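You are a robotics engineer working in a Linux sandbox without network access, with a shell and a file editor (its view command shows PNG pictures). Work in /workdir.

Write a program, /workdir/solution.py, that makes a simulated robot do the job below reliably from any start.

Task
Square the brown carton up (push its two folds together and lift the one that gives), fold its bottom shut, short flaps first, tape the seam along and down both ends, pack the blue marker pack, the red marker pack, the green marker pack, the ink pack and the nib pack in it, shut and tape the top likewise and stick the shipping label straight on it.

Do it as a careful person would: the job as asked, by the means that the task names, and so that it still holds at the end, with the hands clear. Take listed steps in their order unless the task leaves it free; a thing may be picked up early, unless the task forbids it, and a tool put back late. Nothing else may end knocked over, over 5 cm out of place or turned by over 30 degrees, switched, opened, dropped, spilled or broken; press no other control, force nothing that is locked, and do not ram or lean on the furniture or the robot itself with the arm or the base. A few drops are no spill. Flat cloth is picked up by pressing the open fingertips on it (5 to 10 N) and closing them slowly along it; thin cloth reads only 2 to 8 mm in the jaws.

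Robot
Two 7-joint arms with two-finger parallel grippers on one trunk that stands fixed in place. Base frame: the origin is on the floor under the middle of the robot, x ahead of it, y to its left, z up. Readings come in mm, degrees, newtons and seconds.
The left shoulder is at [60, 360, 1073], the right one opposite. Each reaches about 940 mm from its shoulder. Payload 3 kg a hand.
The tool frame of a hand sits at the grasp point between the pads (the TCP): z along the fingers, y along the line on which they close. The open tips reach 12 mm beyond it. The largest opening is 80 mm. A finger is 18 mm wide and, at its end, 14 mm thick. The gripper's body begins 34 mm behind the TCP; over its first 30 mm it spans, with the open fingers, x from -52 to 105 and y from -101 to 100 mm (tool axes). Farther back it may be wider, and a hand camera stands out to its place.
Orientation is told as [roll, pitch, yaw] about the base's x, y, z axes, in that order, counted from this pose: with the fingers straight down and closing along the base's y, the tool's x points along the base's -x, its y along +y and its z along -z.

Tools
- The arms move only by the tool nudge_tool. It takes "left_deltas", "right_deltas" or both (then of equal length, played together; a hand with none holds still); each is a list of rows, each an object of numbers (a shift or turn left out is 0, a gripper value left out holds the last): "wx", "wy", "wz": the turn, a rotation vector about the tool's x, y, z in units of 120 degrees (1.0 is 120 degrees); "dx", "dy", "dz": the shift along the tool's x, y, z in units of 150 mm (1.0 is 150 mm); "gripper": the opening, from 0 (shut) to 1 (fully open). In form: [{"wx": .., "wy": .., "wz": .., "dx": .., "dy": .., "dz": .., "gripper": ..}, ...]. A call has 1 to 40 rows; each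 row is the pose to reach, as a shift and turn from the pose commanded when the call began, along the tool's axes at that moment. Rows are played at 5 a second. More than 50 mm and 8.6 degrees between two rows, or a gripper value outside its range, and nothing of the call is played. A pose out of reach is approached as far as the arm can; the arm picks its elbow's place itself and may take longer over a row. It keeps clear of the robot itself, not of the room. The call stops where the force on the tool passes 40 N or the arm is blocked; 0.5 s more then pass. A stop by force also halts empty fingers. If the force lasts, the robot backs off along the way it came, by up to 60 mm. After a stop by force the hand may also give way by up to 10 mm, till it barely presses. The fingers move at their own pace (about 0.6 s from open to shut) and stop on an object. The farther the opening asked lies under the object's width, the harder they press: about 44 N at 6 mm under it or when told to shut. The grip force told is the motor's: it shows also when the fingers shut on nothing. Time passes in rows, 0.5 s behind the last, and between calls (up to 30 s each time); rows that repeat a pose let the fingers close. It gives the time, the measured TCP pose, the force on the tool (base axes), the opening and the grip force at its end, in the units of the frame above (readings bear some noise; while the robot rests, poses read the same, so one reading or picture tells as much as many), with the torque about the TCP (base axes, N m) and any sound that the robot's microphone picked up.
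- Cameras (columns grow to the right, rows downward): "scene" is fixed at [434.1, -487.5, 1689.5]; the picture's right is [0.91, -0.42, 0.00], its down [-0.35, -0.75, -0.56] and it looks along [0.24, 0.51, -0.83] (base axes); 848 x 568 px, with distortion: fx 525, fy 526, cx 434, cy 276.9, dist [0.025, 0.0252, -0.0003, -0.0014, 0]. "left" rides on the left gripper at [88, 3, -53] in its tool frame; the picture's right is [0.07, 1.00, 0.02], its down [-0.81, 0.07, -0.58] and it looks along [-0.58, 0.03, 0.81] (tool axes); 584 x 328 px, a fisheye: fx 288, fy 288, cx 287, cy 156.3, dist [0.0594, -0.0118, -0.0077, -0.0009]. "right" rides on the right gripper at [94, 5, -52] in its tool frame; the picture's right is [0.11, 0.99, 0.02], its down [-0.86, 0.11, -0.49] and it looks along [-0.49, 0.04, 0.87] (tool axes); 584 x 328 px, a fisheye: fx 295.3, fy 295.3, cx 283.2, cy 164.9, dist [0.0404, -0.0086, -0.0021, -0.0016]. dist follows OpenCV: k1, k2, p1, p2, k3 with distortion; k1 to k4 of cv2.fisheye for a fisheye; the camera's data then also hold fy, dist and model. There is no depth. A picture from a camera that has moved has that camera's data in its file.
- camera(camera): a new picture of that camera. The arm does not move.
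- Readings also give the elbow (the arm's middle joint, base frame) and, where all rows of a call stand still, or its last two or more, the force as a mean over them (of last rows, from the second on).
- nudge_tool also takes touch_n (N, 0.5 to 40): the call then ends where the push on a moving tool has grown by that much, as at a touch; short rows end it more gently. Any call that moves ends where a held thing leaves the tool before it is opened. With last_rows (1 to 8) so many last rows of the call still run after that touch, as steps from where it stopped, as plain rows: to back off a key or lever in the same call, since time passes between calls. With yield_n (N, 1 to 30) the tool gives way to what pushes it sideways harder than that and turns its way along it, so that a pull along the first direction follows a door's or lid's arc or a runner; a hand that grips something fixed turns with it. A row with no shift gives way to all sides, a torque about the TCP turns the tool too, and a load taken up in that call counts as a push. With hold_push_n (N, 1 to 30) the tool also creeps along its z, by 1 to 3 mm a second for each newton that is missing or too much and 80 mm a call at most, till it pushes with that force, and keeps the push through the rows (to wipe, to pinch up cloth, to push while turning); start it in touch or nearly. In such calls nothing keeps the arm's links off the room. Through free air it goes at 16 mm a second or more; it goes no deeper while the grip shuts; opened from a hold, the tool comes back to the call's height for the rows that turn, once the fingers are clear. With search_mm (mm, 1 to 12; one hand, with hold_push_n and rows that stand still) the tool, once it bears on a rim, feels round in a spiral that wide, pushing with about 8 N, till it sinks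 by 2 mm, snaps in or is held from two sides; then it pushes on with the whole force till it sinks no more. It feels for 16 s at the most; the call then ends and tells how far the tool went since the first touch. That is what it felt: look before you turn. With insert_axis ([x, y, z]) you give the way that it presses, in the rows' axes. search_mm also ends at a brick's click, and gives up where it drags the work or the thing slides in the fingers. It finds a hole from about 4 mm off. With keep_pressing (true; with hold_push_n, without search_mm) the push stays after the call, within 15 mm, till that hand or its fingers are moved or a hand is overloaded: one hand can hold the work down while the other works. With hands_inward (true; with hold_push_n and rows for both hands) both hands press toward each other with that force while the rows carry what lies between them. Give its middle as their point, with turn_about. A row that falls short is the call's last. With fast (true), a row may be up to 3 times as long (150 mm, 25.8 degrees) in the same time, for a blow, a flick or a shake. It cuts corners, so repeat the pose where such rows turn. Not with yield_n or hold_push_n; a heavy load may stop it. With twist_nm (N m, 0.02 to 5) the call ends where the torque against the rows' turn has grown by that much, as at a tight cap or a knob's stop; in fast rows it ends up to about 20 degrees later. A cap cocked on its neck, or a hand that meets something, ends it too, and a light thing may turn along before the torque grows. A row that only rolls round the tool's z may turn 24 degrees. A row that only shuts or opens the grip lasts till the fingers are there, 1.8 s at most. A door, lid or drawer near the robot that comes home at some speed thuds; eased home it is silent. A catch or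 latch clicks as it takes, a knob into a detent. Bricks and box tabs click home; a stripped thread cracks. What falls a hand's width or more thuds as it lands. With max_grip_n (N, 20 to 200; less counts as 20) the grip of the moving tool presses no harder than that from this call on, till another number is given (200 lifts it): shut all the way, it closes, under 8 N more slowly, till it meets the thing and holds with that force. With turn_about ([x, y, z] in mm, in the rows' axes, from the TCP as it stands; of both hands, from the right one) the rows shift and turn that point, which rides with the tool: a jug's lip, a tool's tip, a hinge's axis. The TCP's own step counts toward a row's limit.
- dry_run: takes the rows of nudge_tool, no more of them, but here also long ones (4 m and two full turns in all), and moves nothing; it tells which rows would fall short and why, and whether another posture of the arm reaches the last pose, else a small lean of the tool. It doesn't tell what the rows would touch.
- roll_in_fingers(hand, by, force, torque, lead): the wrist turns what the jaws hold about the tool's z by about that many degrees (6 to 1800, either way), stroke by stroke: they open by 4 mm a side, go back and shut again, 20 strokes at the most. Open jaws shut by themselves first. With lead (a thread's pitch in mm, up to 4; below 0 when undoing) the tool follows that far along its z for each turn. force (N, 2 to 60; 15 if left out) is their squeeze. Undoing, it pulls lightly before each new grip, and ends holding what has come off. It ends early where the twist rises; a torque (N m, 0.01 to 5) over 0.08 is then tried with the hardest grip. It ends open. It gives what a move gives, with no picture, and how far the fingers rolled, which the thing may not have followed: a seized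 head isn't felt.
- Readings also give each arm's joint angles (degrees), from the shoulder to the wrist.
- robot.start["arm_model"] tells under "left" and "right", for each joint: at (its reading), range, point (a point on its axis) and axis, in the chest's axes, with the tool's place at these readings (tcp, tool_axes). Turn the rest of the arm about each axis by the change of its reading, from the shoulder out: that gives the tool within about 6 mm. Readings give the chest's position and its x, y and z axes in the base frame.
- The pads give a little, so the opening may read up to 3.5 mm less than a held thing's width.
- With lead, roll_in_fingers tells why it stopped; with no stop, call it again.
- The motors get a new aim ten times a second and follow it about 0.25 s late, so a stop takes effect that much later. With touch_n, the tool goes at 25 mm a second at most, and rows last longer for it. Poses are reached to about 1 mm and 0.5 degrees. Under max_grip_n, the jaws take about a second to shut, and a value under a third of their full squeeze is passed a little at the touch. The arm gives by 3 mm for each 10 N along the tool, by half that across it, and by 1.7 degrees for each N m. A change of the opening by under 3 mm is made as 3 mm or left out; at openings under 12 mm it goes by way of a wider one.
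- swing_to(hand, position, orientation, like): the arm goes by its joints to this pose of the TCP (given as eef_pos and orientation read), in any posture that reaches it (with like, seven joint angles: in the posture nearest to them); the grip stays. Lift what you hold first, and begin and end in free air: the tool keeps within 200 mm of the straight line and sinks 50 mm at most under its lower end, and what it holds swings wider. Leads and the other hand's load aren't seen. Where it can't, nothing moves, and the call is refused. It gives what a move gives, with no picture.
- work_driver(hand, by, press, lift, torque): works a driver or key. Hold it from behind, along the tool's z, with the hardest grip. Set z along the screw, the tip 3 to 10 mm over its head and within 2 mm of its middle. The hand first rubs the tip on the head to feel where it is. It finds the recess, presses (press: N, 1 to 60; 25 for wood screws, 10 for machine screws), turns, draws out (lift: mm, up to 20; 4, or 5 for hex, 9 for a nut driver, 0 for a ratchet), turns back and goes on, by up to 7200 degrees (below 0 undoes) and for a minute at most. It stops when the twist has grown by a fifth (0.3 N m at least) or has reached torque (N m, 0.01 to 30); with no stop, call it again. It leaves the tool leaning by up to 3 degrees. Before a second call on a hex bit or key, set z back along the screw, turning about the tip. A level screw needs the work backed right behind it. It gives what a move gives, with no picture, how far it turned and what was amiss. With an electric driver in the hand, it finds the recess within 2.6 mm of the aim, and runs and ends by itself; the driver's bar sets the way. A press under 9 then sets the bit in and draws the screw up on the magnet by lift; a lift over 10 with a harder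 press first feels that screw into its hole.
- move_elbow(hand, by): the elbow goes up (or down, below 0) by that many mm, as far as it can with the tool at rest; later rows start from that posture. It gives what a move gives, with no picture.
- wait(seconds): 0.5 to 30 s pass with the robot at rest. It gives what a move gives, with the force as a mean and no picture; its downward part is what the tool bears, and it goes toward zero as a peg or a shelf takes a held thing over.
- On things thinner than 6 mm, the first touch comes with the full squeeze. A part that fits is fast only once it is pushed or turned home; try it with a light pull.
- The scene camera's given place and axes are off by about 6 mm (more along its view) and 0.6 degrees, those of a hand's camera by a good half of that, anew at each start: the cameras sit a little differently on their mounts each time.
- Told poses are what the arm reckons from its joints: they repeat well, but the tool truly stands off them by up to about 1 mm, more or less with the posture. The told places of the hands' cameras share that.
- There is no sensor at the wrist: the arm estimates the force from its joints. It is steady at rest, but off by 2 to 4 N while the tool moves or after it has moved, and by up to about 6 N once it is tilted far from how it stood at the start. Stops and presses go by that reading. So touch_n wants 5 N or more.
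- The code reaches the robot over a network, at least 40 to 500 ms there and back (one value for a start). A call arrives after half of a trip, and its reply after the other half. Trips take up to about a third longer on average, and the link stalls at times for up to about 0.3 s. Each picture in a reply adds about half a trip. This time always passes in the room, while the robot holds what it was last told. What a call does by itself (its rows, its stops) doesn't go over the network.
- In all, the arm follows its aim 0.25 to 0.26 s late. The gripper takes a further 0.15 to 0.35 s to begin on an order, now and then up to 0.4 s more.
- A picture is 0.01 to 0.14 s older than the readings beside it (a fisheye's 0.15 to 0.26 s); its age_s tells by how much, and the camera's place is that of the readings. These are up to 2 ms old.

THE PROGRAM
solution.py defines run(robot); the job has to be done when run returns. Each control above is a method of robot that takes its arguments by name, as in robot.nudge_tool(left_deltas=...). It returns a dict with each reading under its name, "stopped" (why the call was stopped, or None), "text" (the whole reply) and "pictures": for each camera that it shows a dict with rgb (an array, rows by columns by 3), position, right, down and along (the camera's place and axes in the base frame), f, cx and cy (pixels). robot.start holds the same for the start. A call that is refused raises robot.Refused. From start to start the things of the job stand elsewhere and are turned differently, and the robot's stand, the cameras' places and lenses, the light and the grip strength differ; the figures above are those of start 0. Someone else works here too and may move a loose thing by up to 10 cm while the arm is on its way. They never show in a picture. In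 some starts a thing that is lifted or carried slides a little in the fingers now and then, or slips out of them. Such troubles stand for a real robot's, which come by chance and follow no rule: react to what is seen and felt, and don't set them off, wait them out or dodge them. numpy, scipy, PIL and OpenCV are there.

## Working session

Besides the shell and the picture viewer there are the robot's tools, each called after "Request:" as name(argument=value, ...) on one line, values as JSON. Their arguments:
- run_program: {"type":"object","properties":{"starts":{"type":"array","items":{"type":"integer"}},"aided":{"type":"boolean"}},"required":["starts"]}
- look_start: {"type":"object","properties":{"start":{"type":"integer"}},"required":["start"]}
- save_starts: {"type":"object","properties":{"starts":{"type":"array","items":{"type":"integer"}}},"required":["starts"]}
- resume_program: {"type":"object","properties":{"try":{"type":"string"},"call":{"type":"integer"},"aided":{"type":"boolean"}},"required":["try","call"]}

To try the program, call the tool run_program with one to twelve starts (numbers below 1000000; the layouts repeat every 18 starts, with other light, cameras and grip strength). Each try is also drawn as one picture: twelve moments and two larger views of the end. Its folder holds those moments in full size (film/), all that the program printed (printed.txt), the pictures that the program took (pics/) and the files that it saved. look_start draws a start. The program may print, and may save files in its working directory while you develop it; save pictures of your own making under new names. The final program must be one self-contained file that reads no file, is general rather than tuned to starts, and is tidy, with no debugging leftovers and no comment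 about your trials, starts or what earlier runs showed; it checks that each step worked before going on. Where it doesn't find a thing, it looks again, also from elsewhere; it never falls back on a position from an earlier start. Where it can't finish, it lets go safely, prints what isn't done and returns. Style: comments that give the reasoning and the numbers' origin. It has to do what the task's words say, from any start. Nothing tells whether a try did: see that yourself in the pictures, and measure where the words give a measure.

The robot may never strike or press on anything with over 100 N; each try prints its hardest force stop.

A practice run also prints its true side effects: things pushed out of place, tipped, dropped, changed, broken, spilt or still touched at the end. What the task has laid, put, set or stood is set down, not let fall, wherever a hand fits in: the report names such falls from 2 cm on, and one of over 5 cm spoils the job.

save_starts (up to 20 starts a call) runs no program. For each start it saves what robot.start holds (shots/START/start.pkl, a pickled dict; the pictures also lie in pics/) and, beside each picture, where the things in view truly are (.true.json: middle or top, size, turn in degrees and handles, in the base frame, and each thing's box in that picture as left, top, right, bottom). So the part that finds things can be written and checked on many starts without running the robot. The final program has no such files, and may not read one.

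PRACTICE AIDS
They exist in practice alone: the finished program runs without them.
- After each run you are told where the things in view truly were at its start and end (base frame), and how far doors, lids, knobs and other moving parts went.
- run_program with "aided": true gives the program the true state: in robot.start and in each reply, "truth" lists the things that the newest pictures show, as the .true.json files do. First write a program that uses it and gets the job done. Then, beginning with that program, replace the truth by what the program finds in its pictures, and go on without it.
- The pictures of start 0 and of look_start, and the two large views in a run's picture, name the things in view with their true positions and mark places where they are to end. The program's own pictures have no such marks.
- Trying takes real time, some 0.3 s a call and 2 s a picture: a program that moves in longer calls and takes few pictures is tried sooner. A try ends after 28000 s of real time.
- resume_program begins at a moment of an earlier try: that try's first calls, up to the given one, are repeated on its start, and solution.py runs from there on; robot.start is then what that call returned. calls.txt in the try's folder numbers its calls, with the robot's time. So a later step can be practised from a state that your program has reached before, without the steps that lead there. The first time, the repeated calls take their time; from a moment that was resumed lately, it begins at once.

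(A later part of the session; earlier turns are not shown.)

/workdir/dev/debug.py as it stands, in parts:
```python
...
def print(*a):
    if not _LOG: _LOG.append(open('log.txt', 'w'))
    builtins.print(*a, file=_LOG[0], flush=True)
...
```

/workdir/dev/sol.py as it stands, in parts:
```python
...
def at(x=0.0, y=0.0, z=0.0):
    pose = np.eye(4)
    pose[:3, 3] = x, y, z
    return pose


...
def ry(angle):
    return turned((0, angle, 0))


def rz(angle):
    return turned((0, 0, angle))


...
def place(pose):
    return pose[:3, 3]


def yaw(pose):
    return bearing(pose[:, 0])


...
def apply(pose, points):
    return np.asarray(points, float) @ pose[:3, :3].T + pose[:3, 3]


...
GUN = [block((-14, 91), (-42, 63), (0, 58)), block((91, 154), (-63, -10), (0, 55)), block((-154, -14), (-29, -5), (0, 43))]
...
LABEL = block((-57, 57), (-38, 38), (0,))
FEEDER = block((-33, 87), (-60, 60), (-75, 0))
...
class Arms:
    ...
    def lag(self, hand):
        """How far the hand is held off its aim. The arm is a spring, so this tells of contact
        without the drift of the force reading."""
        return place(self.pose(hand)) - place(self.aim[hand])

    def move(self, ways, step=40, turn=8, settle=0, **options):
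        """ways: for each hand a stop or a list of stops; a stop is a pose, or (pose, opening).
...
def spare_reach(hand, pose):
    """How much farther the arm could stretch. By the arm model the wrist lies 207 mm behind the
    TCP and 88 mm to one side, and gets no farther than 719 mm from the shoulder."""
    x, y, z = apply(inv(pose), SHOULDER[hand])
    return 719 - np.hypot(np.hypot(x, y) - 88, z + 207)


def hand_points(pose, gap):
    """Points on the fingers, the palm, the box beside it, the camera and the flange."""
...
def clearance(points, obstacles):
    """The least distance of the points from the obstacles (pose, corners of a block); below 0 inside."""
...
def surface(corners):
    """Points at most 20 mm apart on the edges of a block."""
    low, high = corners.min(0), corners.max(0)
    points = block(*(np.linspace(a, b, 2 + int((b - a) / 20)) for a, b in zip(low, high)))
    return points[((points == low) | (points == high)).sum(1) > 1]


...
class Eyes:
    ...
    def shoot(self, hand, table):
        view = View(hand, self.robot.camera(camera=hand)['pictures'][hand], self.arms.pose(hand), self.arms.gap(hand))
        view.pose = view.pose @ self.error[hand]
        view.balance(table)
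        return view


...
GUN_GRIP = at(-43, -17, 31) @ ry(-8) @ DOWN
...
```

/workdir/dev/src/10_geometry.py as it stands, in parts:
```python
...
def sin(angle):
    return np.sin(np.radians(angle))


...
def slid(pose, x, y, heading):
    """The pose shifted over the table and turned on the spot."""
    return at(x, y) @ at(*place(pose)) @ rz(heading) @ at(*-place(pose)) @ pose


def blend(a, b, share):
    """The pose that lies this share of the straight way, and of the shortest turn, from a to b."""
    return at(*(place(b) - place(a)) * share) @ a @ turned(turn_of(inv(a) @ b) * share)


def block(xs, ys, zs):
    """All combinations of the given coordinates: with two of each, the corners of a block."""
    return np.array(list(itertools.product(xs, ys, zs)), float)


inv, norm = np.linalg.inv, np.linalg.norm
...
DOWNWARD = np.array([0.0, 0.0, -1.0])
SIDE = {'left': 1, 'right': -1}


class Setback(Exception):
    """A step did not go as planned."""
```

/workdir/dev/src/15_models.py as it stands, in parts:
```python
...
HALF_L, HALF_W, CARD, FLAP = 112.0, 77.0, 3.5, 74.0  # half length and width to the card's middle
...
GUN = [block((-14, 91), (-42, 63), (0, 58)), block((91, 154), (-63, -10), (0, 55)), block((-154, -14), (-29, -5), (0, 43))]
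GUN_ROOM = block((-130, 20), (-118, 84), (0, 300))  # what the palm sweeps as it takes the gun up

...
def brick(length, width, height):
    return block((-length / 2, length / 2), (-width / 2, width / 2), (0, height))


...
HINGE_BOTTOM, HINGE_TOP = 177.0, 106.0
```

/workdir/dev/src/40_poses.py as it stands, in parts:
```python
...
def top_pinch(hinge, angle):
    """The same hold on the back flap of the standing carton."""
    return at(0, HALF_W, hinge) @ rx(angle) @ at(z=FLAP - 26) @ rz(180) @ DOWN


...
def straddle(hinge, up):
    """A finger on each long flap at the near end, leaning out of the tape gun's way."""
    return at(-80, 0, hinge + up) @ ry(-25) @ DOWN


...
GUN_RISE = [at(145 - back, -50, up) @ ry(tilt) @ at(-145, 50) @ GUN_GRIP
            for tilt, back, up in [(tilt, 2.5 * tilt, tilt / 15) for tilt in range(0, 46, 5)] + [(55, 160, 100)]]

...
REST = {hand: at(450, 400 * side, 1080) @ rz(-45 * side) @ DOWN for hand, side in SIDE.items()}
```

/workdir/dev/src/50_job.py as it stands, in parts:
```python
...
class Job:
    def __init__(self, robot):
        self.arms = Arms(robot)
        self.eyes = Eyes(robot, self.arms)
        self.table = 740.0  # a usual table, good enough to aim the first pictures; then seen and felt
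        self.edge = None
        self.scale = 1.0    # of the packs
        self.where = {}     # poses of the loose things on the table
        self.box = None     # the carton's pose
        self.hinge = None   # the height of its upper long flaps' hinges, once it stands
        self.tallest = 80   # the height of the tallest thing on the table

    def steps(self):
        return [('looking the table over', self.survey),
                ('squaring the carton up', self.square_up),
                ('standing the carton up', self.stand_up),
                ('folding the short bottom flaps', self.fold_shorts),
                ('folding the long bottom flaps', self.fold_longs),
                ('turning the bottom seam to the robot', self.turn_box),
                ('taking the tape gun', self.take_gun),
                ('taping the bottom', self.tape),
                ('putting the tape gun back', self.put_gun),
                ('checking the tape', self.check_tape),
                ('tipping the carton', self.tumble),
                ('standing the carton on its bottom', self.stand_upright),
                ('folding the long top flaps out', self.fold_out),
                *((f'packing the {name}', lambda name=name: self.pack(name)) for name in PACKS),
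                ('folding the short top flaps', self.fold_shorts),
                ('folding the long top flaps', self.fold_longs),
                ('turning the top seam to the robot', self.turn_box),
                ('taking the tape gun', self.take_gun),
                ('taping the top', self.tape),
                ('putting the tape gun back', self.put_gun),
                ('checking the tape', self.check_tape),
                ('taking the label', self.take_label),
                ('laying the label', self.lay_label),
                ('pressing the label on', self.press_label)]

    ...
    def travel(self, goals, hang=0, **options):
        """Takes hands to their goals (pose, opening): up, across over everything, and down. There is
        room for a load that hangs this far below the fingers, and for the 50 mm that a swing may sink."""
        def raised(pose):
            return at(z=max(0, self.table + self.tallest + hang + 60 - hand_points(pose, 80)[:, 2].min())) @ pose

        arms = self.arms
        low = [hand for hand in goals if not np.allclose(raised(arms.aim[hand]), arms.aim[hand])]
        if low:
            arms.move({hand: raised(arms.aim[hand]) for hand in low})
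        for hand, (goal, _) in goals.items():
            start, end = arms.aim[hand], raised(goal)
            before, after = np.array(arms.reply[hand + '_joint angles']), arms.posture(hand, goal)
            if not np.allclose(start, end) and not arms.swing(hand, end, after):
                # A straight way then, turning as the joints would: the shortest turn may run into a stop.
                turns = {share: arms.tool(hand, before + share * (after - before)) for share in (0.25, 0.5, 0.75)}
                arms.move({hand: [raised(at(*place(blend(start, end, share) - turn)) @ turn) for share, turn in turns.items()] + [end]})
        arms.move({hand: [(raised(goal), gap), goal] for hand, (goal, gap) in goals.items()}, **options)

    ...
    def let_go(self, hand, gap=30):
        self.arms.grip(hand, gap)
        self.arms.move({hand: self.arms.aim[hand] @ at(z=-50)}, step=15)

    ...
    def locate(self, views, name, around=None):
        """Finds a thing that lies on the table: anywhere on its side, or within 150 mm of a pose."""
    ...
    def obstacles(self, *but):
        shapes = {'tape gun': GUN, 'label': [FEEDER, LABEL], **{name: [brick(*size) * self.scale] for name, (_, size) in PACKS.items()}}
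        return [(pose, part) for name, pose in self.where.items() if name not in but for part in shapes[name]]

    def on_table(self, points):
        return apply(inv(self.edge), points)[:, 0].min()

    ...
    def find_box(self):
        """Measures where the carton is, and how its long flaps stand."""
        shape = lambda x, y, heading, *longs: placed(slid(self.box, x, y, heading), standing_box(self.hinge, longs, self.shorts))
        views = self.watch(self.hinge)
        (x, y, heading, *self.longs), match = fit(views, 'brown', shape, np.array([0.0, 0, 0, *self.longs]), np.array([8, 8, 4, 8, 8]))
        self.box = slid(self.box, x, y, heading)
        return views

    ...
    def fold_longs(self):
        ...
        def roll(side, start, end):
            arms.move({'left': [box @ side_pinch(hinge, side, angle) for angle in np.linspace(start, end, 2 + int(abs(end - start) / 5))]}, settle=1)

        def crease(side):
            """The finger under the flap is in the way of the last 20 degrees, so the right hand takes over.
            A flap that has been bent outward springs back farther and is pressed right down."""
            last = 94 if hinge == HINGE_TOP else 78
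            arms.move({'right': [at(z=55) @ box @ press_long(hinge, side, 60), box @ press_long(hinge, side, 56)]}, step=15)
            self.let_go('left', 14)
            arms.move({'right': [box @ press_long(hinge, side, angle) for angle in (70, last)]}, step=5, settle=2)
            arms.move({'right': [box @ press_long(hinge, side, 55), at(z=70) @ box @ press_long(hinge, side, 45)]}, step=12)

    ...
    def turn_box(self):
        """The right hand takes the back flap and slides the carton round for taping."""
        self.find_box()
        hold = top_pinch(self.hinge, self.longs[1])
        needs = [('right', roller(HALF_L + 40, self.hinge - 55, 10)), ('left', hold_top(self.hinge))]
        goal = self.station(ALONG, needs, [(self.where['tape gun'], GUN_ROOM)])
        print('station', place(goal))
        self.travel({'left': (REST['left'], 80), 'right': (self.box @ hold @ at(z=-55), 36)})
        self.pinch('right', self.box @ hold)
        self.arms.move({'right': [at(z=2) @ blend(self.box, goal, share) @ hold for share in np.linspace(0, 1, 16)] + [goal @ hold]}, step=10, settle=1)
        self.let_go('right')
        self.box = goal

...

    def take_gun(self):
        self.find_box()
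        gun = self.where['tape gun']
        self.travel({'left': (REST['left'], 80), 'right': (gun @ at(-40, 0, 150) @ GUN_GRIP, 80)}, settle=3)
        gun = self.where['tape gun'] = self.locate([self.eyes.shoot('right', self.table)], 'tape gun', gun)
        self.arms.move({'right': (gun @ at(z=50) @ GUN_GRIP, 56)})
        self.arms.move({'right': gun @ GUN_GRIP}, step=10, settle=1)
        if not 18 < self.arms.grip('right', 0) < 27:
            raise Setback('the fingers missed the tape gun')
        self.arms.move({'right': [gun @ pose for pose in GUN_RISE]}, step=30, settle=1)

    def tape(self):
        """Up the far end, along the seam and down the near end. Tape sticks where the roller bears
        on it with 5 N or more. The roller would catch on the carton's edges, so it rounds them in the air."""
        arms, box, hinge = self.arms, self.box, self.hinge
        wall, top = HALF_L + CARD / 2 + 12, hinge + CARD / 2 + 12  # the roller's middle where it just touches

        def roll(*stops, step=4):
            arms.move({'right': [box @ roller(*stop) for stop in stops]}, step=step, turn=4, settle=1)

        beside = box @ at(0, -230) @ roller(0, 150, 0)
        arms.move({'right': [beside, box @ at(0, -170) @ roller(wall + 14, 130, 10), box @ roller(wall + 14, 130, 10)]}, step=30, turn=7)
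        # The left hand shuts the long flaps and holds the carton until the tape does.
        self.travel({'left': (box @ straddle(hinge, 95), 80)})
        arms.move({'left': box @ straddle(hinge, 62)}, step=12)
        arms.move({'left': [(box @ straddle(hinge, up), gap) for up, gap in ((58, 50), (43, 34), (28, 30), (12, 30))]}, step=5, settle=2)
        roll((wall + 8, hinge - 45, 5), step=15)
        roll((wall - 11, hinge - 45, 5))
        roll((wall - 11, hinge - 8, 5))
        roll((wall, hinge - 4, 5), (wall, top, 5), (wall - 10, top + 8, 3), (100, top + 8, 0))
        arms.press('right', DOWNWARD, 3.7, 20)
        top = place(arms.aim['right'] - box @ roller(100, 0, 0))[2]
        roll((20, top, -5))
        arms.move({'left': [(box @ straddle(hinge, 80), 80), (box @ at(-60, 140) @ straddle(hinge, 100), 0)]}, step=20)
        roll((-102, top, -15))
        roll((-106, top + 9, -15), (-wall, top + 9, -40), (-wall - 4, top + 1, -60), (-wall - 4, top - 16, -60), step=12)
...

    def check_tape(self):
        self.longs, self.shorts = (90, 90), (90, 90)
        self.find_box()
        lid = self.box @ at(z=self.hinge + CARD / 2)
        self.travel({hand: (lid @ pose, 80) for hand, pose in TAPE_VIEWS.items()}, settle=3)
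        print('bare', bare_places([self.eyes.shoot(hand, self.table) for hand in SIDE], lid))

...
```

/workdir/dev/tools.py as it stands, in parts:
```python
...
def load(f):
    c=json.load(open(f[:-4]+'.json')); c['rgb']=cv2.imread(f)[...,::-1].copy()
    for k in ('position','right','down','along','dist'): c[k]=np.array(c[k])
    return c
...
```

```bash
cd /workdir; for d in runs/074_*; do echo "### $d"; grep -E 'FAILED|REFUSED|unlike|tape gun:|flat carton:|label:|tube' $d/log.txt | cut -c1-170; grep -v ' cam ' $d/trace.txt | tail -2 | sed -E 's/ T\[[^]]*\]//g; s/ c=[^!]*//' | cut -c1-330; done
```

```text
### runs/074_start100
  flat carton: [678,79,5] err [-2.7,0.2,10.0,-0.7]
  tape gun: [780,-207,2] err [-2.0,-0.7,2.0,0.3]
  label: [753,-398,29] err [-1.0,0.6,2.0,0.2]
  flat carton: [680,78,6] err [-0.9,-0.4,2.0,-0.5]
tube [684.6  36.5 731.1] 5.097872292640672 80.05707110006557 0.9484655139629637
  tape gun: [780,-207,2] err [-2.2,-0.7,1.1,0.0]
FAILED 124 Setback('the arm stopped (out of reach)') 
123 take_gun:1003 R[737,-225,31] e[-0.2,0.1,-0.2] F[0,0,0] g21.9 q[14,48,-2,98,0,27,10]
124 take_gun:1005 R[683,-227,272] e[8.2,-0.4,-63.3] F[1,0,-6] g21.9 q[9,69,3,27,4,125,10]!!  right hand out of reach, approached as far as the arm can: row 12 (row 12: the arm is stretched; short by 6.0 mm and 1.0 degrees)
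### runs/074_start103
  flat carton: [687,33,18] err [-2.7,-0.5,8.0,-0.5]
  tape gun: [731,-241,41] err [-0.7,-1.1,-0.4,-0.3]
  label: [762,-413,-3] err [-0.4,0.4,0.6,0.4]
  flat carton: [688,33,19] err [-0.9,0.1,-0.4,-0.3]
  flat carton: [652,82,7] err [0.6,0.4,-0.4,0.2]
tube [655.6  39.4 732.7] 7.5079927068673715 79.2187985210969 0.9227942277962624
  tape gun: [729,-243,41] err [-2.5,-2.7,0.7,-0.3]
FAILED 132 Setback('the arm stopped (stopped in row 6 (right hand): the force on the tool passed its limit at 40 N (the readings are from after the stop); the commanded p
131 take_gun:1001 R[708,-284,81] e[0.0,0.1,0.0] F[0,-1,-1] g55.9 q[-2,37,8,109,0,28,-36]
132 take_gun:1002 R[708,-284,31] e[-0.3,-0.9,11.0] F[0,0,1] g55.9 q[-1,42,8,107,-1,25,-36]!! stopped in row 6 (right hand): the force on the tool passed its limit at 40 N (the readings are from after the stop); the commanded pose is now the measured one stops so far: 1, the hardest at 40 N|stopped in row 6 (right hand): the forc
### runs/074_start104
  flat carton: [691,2,12] err [-2.5,-1.8,8.0,-0.4]
  tape gun: [713,-270,10] err [-2.2,-1.0,-1.4,0.1]
  label: [788,-409,-1] err [-1.1,-1.7,-0.4,-0.4]
  REFUSED 26 swing_to ['travel:725', 'look:748', 'watch:755'] it found no way there; nothing moved
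FAILED 26 Setback('the arm stopped (stopped in row 12 (left hand): the force on the tool passed its limit at 44 N (the readings are from after the stop) (hand on the othe
23 travel:729<look:748 L[677,430,292] e[0.0,0.2,-0.1] F[-2,2,1] g80.0 q[-8,23,-6,92,23,80,-41] R[602,60,295] e[-0.0,-0.2,0.1] F[1,0,0] g80.0 q[34,21,3,98,1,51,-13]
26 travel:728<look:748 L[601,123,366] e[12.6,32.5,-4.5] F[0,2,2] g80.0 q[-44,19,71,106,-16,70,-26]!! stopped in row 12 (left hand): the force on the tool passed its limit at 44 N (the readings are from after the stop) (hand on the other arm); the commanded pose is now the measured one left hand out of reach, approached as far as
### runs/074_start105
  flat carton: [671,-105,1] err [-1.0,-1.4,5.0,-0.2]
  tape gun: [665,-356,-1] err [-2.0,-0.2,1.0,-0.6]
  label: [732,-498,-7] err [-1.0,1.2,2.0,0.3]
  REFUSED 26 swing_to ['travel:725', 'look:748', 'watch:755'] it found no way there; nothing moved
FAILED 26 Setback('the arm stopped (out of reach)') 
23 travel:729<look:748 L[670,445,277] e[-0.0,-0.1,0.2] F[1,-1,-1] g80.0 q[-9,23,-6,95,23,79,-43] R[609,1,261] e[-0.0,-0.1,0.3] F[2,0,0] g80.0 q[30,18,3,108,3,45,-19]
26 travel:728<look:748 L[590,36,356] e[9.4,44.2,-6.8] F[4,7,2] g79.0 q[17,11,11,102,0,69,-29] rF[-3,-7,-3]!!  left hand out of reach, approached as far as the arm can: row 11 (row 11: the arm would meet the other arm; short by 9.0 mm and 1.0 degrees)
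### runs/074_start92
  flat carton: [662,97,-9] err [-1.7,1.3,9.0,0.2]
  tape gun: [740,-208,15] err [-2.5,-0.4,0.8,0.2]
  label: [827,-337,3] err [-1.2,0.5,0.8,0.2]
  flat carton: [663,96,-9] err [-0.5,0.1,0.8,0.1]
tube [655.5  52.1 731.6] -8.459488821267946 79.56226140899824 0.9385544859504878
  tape gun: [739,-208,15] err [-3.9,0.0,0.6,-0.3]
FAILED 130 Setback('the arm stopped (stopped in row 2 (left hand): the force on the tool passed its limit at 41 N (the readings are from after the stop); the commanded po
129 tape:1021 L[594,57,189] e[-0.7,-1.8,21.0] F[-8,3,38] g29.8 q[31,15,-3,130,-20,10,32]
130 tape:1022 R[847,-16,313] e[18.8,-6.3,-6.3] F[1,0,-6] g21.9 q[11,58,6,55,90,60,77]!! stopped in row 2 (left hand): the force on the tool passed its limit at 41 N (the readings are from after the stop); the commanded pose is now the measured one stops so far: 1, the hardest at 41 N|stopped in row 2 (left hand): the force on th
### runs/074_start98
  flat carton: [723,131,-5] err [0.6,1.2,1.0,-0.3]
  tape gun: [772,-169,20] err [-0.3,-0.6,0.2,0.6]
  label: [859,-282,7] err [-0.5,0.8,1.2,0.8]
  flat carton: [723,131,-5] err [0.7,0.5,0.2,-0.4]
  flat carton: [706,130,-5] err [0.9,-0.0,0.2,-0.3]
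tube [701.5  86.9 739.4] -4.593396832937777 80.50514475031225 0.9288295478432632
  tape gun: [771,-168,19] err [-0.7,-0.4,0.4,0.2]
FAILED 134 Setback('the arm stopped (out of reach)') 
133 take_gun:1003 R[736,-199,31] e[-0.2,-0.2,-0.5] F[-1,0,0] g22.0 q[14,47,0,97,2,28,-8]
134 take_gun:1005 R[685,-216,272] e[11.6,4.2,-86.1] F[0,2,-2] g22.0 q[15,71,-3,25,-1,124,-6]!!  right hand out of reach, approached as far as the arm can: row 12 (row 12: the arm is stretched; short by 29.0 mm and 3.0 degrees)
```

```bash
cd /workdir && grep -E 'box:|station' runs/074_start92/log.txt | cut -c1-150; grep -E 'crease|turn_box|tape:' runs/074_start92/trace.txt | grep -vE ' cam |swing' | sed -E 's/ T\[[^]]*\]//g; s/ q\[[^]]*\]//g; s/ (lw|rw|bw|lb|rb|bt|ft)=[-0-9]*//g' | cut -c1-170 | tail -24
```

```text
station [640.   10.  731.6]
  box: [643,23,-90] moved [1,3,0] [-1,2] err [2.0,0.2,-1.4,0.4] lb=56 lw=89 rb=55 rw=89 
  box: [654,29,-90] moved [-6,11,-1] [38,30] err [-0.1,-0.3,-1.4,-0.1] bb=28 fb=36 lb=86 lw rb=85 rw 
station [670.   30.  731.6]
  box: [671,35,-16] moved [0,5,-1] [39,30] err [0.6,-0.8,-1.4,0.4] bb=30 fb=37 lb=86 lw rb=85 
83 crease:963<fold_longs:974 R[678,8,223] e[0.3,0.2,0.6] F[0,-1,0] g79.7 c=[566,28,858],-90,90 bb=60
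84 let_go:741<crease:964 L[666,123,208] e[-0.9,-0.2,0.1] F[-2,-2,-2] g14.5 c=[565,28,858],-90,90 bb=55
85 let_go:742<crease:964 L[656,172,213] e[-0.5,-0.2,-0.6] F[-3,-3,-2] g14.3 c=[562,30,858],-90,90 bb=53
86 crease:965<fold_longs:974 R[669,8,203] e[0.6,0.3,3.8] F[1,-1,4] g79.7 c=[563,29,858],-90,90 bb=74
87 crease:966<fold_longs:974 R[686,8,301] e[0.4,0.1,0.1] F[0,-2,-1] g79.7 c=[555,29,858],-90,90 bb=35
92 crease:963<fold_longs:978 R[608,7,223] e[-0.1,-0.3,0.1] F[0,0,2] g79.7 c=[566,30,858],-90,90 bb=28 fb=59
93 let_go:741<crease:964 L[619,122,208] e[-0.8,-0.3,-0.3] F[-4,-3,-2] g14.3 c=[568,30,858],-90,90 bb=28 fb=56
94 let_go:742<crease:964 L[628,171,213] e[0.2,0.2,0.4] F[-4,-4,-3] g14.3 c=[568,30,858],-90,90 bb=28 fb=56
95 crease:965<fold_longs:978 R[618,7,203] e[0.3,0.1,3.0] F[0,0,5] g79.9 c=[568,31,858],-90,90 bb=28 fb=76
96 crease:966<fold_longs:978 R[601,7,301] e[0.1,-0.3,-0.4] F[0,-1,-2] g79.7 c=[577,29,858],-90,90 bb=28 fb=36
105 travel:729<turn_box:988 L[450,400,348] e[-0.3,-0.6,-0.1] F[0,-2,0] g79.6 R[680,29,266] e[0.1,0.3,-0.1] F[0,-4,0] g35.9 c=[577,29,858],-90,90 bb=28 fb=36
106 pinch:735<turn_box:989 R[707,29,219] e[-0.0,-0.2,0.9] F[0,-1,2] g35.9 c=[577,29,858],-90,90 bb=28 fb=57
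107 pinch:736<turn_box:989 R[707,29,219] e[-0.5,-0.1,0.6] F[0,-1,3] g3.2 c=[577,29,858],-90,90 bb=29 fb=57
108 turn_box:990 R[684,81,219] e[-0.7,0.1,0.7] F[0,1,-1] g3.2 c=[650,-44,858],-15,90 bb=29 fb=57
109 let_go:741<turn_box:991 R[684,81,219] e[-0.1,-0.1,0.7] F[-1,0,0] g30.3 c=[650,-44,858],-15,90 bb=30 fb=56
110 let_go:742<turn_box:991 R[677,57,262] e[0.4,-0.3,-0.3] F[1,0,0] g30.3 c=[650,-38,858],-16,90 bb=30 fb=37
125 tape:1017 R[868,-22,306] e[-0.1,-0.2,-0.1] F[2,0,-6] g21.9 c=[650,-38,858],-16,9 G[4,1,2][5,1,0]
127 travel:729<tape:1019 L[594,57,272] e[-0.4,-0.1,0.7] F[1,0,1] g79.6 c=[650,-38,858],-16,9 G[4,1,2][4,1,0]
128 tape:1020 L[594,57,239] e[-0.2,0.4,2.0] F[0,0,6] g79.6 c=[654,-24,871],-16,9 G[4,1,2][4,1,0]
129 tape:1021 L[594,57,189] e[-0.7,-1.8,21.0] F[-8,3,38] g29.8 c=[652,-22,858],-18,9 G[4,2,1][5,1,0]
130 tape:1022 R[847,-16,313] e[18.8,-6.3,-6.3] F[1,0,-6] g21.9 c=[653,-20,858],-18,9 G[4,1,1][5,0,0] !! stopped in row 2 (left hand): the force on the tool passed its lim
```

```bash
cd /workdir/dev && cat > t6.py <<'E'
from off import *
def rise(k): return [at(145 - back, -50, up) @ ry(tilt) @ at(-145, 50) @ GUN_GRIP for tilt, back, up in [(tilt, k * tilt, tilt / 15) for tilt in range(0, 46, 15)] + [(55, 64*k, 100)]]
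for x,y,h,z in ((772,-168,19,739),(782,-206,2,730),(787,-216,36,730),(667,-356,0,735),(691,-283,-8,744),(719,-207,5,736)):
    G=at(x,y,z)@rz(h)
    print(x,y,h,[(k,[int(spare_reach('right',G@p)) for p in rise(k)]) for k in (2.5,3,3.5,4)])
E
python3 t6.py; python3 lay.py
```

```text
772 -168 19 [(2.5, [128, 107, 61, 3, -27]), (3, [128, 114, 76, 25, 4]), (3.5, [128, 121, 91, 48, 35]), (4, [128, 129, 106, 70, 66])]
782 -206 2 [(2.5, [129, 109, 65, 7, -21]), (3, [129, 116, 79, 30, 9]), (3.5, [129, 124, 94, 52, 41]), (4, [129, 131, 109, 74, 72])]
787 -216 36 [(2.5, [110, 92, 53, 1, -23]), (3, [110, 99, 66, 22, 5]), (3.5, [110, 105, 80, 42, 34]), (4, [110, 112, 93, 63, 63])]
667 -356 0 [(2.5, [256, 238, 193, 134, 102]), (3, [256, 245, 208, 157, 133]), (3.5, [256, 253, 223, 179, 164]), (4, [256, 260, 238, 202, 195])]
691 -283 -8 [(2.5, [232, 213, 168, 112, 79]), (3, [232, 220, 183, 134, 110]), (3.5, [232, 227, 198, 155, 140]), (4, [232, 235, 212, 177, 170])]
719 -207 5 [(2.5, [190, 170, 126, 68, 36]), (3, [190, 178, 140, 90, 68]), (3.5, [190, 185, 155, 112, 99]), (4, [190, 193, 170, 135, 130])]
```

View /workdir/tmp/m.png

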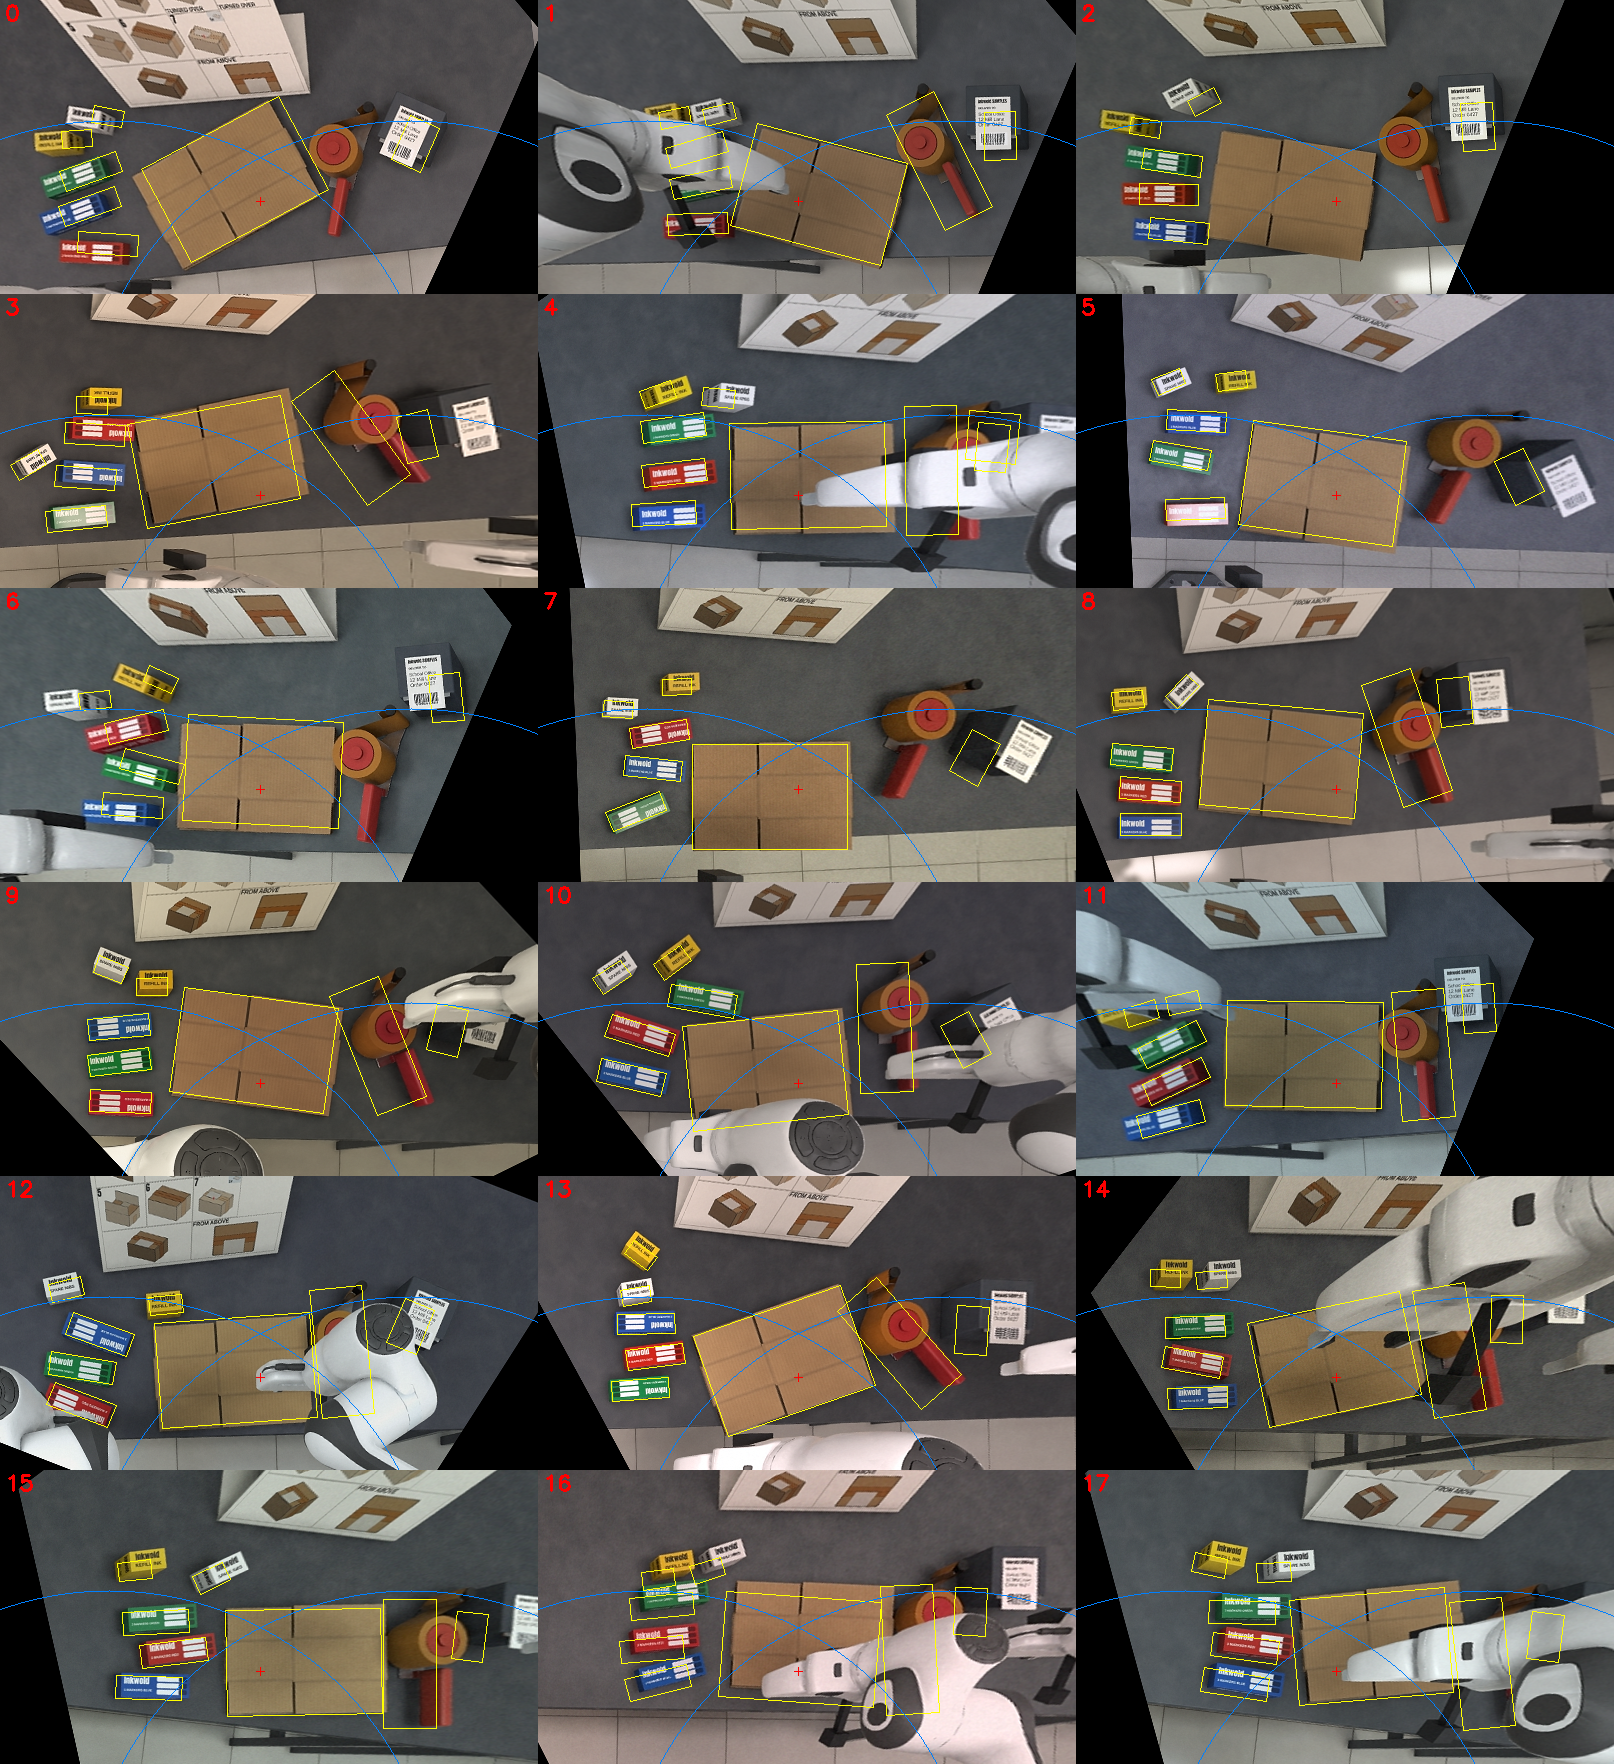

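```bash
cd /workdir/dev && cat > t6.py <<'E'
from off import *
W={}
for f in sorted(glob.glob('/workdir/runs/*/state1.pkl')):
    s=int(f.split('start')[1].split('/')[0])%18
    j=pickle.load(open(f,'rb'))[1]['job']; W[s]=j
pickle.dump(W,open('/workdir/tmp/W.pkl','wb'))
def rise(k): return [at(145 - back, -50, up) @ ry(tilt) @ at(-145, 50) for tilt, back, up in [(tilt, k * tilt, tilt / 15) for tilt in range(0, 46, 5)] + [(55, 64*k, 100)]]
for s,j in sorted(W.items()):
    G,L=j['where']['tape gun'],j['where']['label']; O=[(L,FEEDER),(L,LABEL)]
    body=np.vstack([surface(p) for p in GUN])
    print(s,np.round(place(G)[:2]),round(yaw(G)),'hand',[int(clearance(hand_points(G@p@GUN_GRIP,56),O)) for p in rise(3.5)[:5]],'gun',[int(clearance(apply(G@p,body),O)) for p in rise(3.5)])
E
python3 t6.py
```

```text
2 [ 740. -208.] 15 hand [26, 36, 50, 64, 77] gun [30, 27, 23, 20, 18, 18, 19, 18, 19, 18, 67]
6 [ 688. -283.] -9 hand [151, 161, 171, 180, 188] gun [14, 19, 29, 41, 53, 66, 79, 91, 104, 118, 176]
8 [ 772. -169.] 20 hand [18, 28, 43, 57, 71] gun [21, 17, 14, 10, 7, 7, 8, 7, 7, 7, 60]
10 [ 780. -207.] 2 hand [2, 10, 25, 39, 52] gun [55, 55, 53, 42, 35, 34, 34, 34, 34, 34, 69]
13 [ 731. -241.] 41 hand [-13, 5, 16, 23, 26] gun [54, 54, 48, 42, 41, 41, 41, 42, 39, 29, 27]
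14 [ 713. -270.] 10 hand [26, 37, 50, 64, 78] gun [33, 29, 26, 23, 21, 21, 21, 21, 22, 21, 69]
15 [ 665. -356.] -1 hand [42, 52, 65, 79, 91] gun [19, 17, 16, 14, 14, 15, 15, 14, 15, 17, 74]
```

```bash
cd /workdir && python3 - <<'E'
p='dev/src/50_job.py'; s=open(p).read()
a=s.index("    def take_gun(self):"); b=s.index("    def tape(self):")
s=s[:a]+'''    def gun_place(self, obstacles):
        """Where the gun lies, if the hand has room to stand it up there; else the nearest such place."""
        start, body = self.where['tape gun'], np.vstack([surface(part) for part in GUN])
        swept = np.vstack([points for pose in GUN_RISE[::2] for points in (hand_points(pose, 56), apply(pose @ inv(GUN_GRIP), body))])

        def room(gun):
            way = min(clearance(apply(blend(start, gun, share), body), obstacles) for share in (0.3, 0.6))
            return min(clearance(apply(gun, swept), obstacles), way + 5, spare_reach('right', gun @ GUN_RISE[-1]) - 5,
                       self.on_table(apply(gun, GUN[0])) - 60)

        if room(start) > 6:
            return start
        return max((slid(start, x, y, turn) for x in range(-140, 61, 20) for y in range(-120, 121, 15) for turn in (-20, -10, 0, 10, 20)),
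                   key=lambda gun: min(room(gun), 16) - 0.02 * norm(place(gun - start)) - 0.03 * abs(yaw(gun) - yaw(start)))

    def grip_gun(self, higher=0):
        grip = self.where['tape gun'] @ at(z=higher) @ GUN_GRIP
        self.arms.move({'right': (at(z=50) @ grip, 56)})
        self.arms.move({'right': grip}, step=10, settle=1)
        if not 16 < self.arms.grip('right', 0) < 27:
            self.let_go('right', 56)
            raise Setback('the fingers missed the tape gun')

    def slide_gun(self, goal):
        """By the fingertips only, which keeps the palm higher than the label's feeder."""
        self.grip_gun(16)
        self.arms.move({'right': goal @ at(z=16) @ GUN_GRIP}, step=8, turn=3, settle=1)
        self.let_go('right', 56)
        self.where['tape gun'] = goal

    def find_gun(self):
        gun = self.where['tape gun']
        self.travel({'left': (REST['left'], 80), 'right': (gun @ at(-40, 0, 150) @ GUN_GRIP, 80)}, settle=3)
        self.where['tape gun'] = self.locate([self.eyes.shoot('right', self.table)], 'tape gun', gun)
        return self.where['tape gun']

    def take_gun(self):
        self.find_box()
        gun = self.find_gun()
        goal = self.gun_place(self.obstacles('tape gun') + [(self.box, brick(2 * HALF_L, 2 * HALF_W + 10, self.tallest))])
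        if goal is not gun:
            self.gun_home = self.gun_home or [gun]
            self.slide_gun(goal)
            gun = self.find_gun()
        self.grip_gun()
        self.arms.move({'right': [gun @ pose for pose in GUN_RISE]}, step=30, settle=1)

'''+s[b:]
s=s.replace('''    def check_tape(self):''','''    def return_gun(self):
        for home in self.gun_home:
            self.find_gun()
            self.slide_gun(home)

    def check_tape(self):''')
s=s.replace("""                ('taking the label', self.take_label),""","""                ('sliding the tape gun to where it lay', self.return_gun),
                ('taking the label', self.take_label),""")
s=s.replace("""        self.tallest = 80 ""","""        self.gun_home = []  # where the gun lay, if it had to be slid aside
        self.tallest = 80 """)
s=s.replace("[(self.where['tape gun'], GUN_ROOM)]","[(self.gun_place(self.obstacles('tape gun')), GUN_ROOM), (self.where['tape gun'], GUN_ROOM)]")
s=s.replace("""        for hand, (goal, _) in goals.items():
            start, end = arms.aim[hand], raised(goal)
""","""        # The hand whose goal is farther from the other hand goes first.
        for hand in sorted(goals, key=lambda hand: -norm(place(goals[hand][0] - arms.aim[OTHER[hand]]))):
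            goal = goals[hand][0]
            start, end = arms.aim[hand], raised(goal)
""")
s=s.replace("last = 94 if hinge == HINGE_TOP else 78","last = 94 if hinge == HINGE_TOP else 87")
s=s.replace("top_pinch(self.hinge, self.longs[1])","top_pinch(self.hinge, min(self.longs[1], 36))  # leaning more, the palm would meet the front wall")
s=s.replace("""        self.travel({'left': (box @ straddle(hinge, 95), 80)})
        arms.move({'left': box @ straddle(hinge, 62)}, step=12)
""","""        tips = box @ at(0, FLAP * (sin(self.longs[0]) - sin(self.longs[1])) / 2)
        self.travel({'left': (tips @ straddle(hinge, 95), 80)})
        arms.move({'left': tips @ straddle(hinge, 62)}, step=12)
""")
s=s.replace("""        roll((wall + 8, hinge - 45, 5), step=15)
""","""        if arms.lag('left')[2] > 12:
            raise Setback('the long flaps did not shut')
        roll((wall + 8, hinge - 45, 5), step=15)
""")
open(p,'w').write(s)
p='dev/src/10_geometry.py'; s=open(p).read()
s=s.replace("SIDE = {'left': 1, 'right': -1}\n","SIDE = {'left': 1, 'right': -1}\nOTHER = {'left': 'right', 'right': 'left'}\n")
open(p,'w').write(s)
p='dev/src/40_poses.py'; s=open(p).read()
s=s.replace("2.5 * tilt","3.5 * tilt").replace("(55, 160, 100)","(55, 220, 100)")
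open(p,'w').write(s)
p='dev/src/15_models.py'; s=open(p).read()
s=s.replace("block((-130, 20), (-118, 84)","block((-190, 20), (-118, 84)")
open(p,'w').write(s)
E
cat > dev/f.sh <<'E'
#!/bin/bash
# f.sh [run] [pattern]: failures of a multi-start run
r=${1:-$(ls /workdir/runs | sort -V | tail -1 | cut -d_ -f1)}
for d in /workdir/runs/${r}_*; do n=${d##*start}; echo "### $n (L$((n%18))) $(grep '^==' $d/log.txt | tail -1 | cut -c1-70)"; grep -E "FAILED|SETBACK|unlike|not done|${2:-zzz}" $d/log.txt | cut -c1-${W:-170}
grep -q FAILED $d/log.txt && grep -v ' cam ' $d/trace.txt | tail -2 | sed -E 's/ T\[[^]]*\]//g; s/ (bb|fb|lb|rb|lw|rw|bw)=90//g' | cut -c1-330; done; true
E
chmod +x dev/f.sh; python3 dev/build.py
```

```text
(no output)
```

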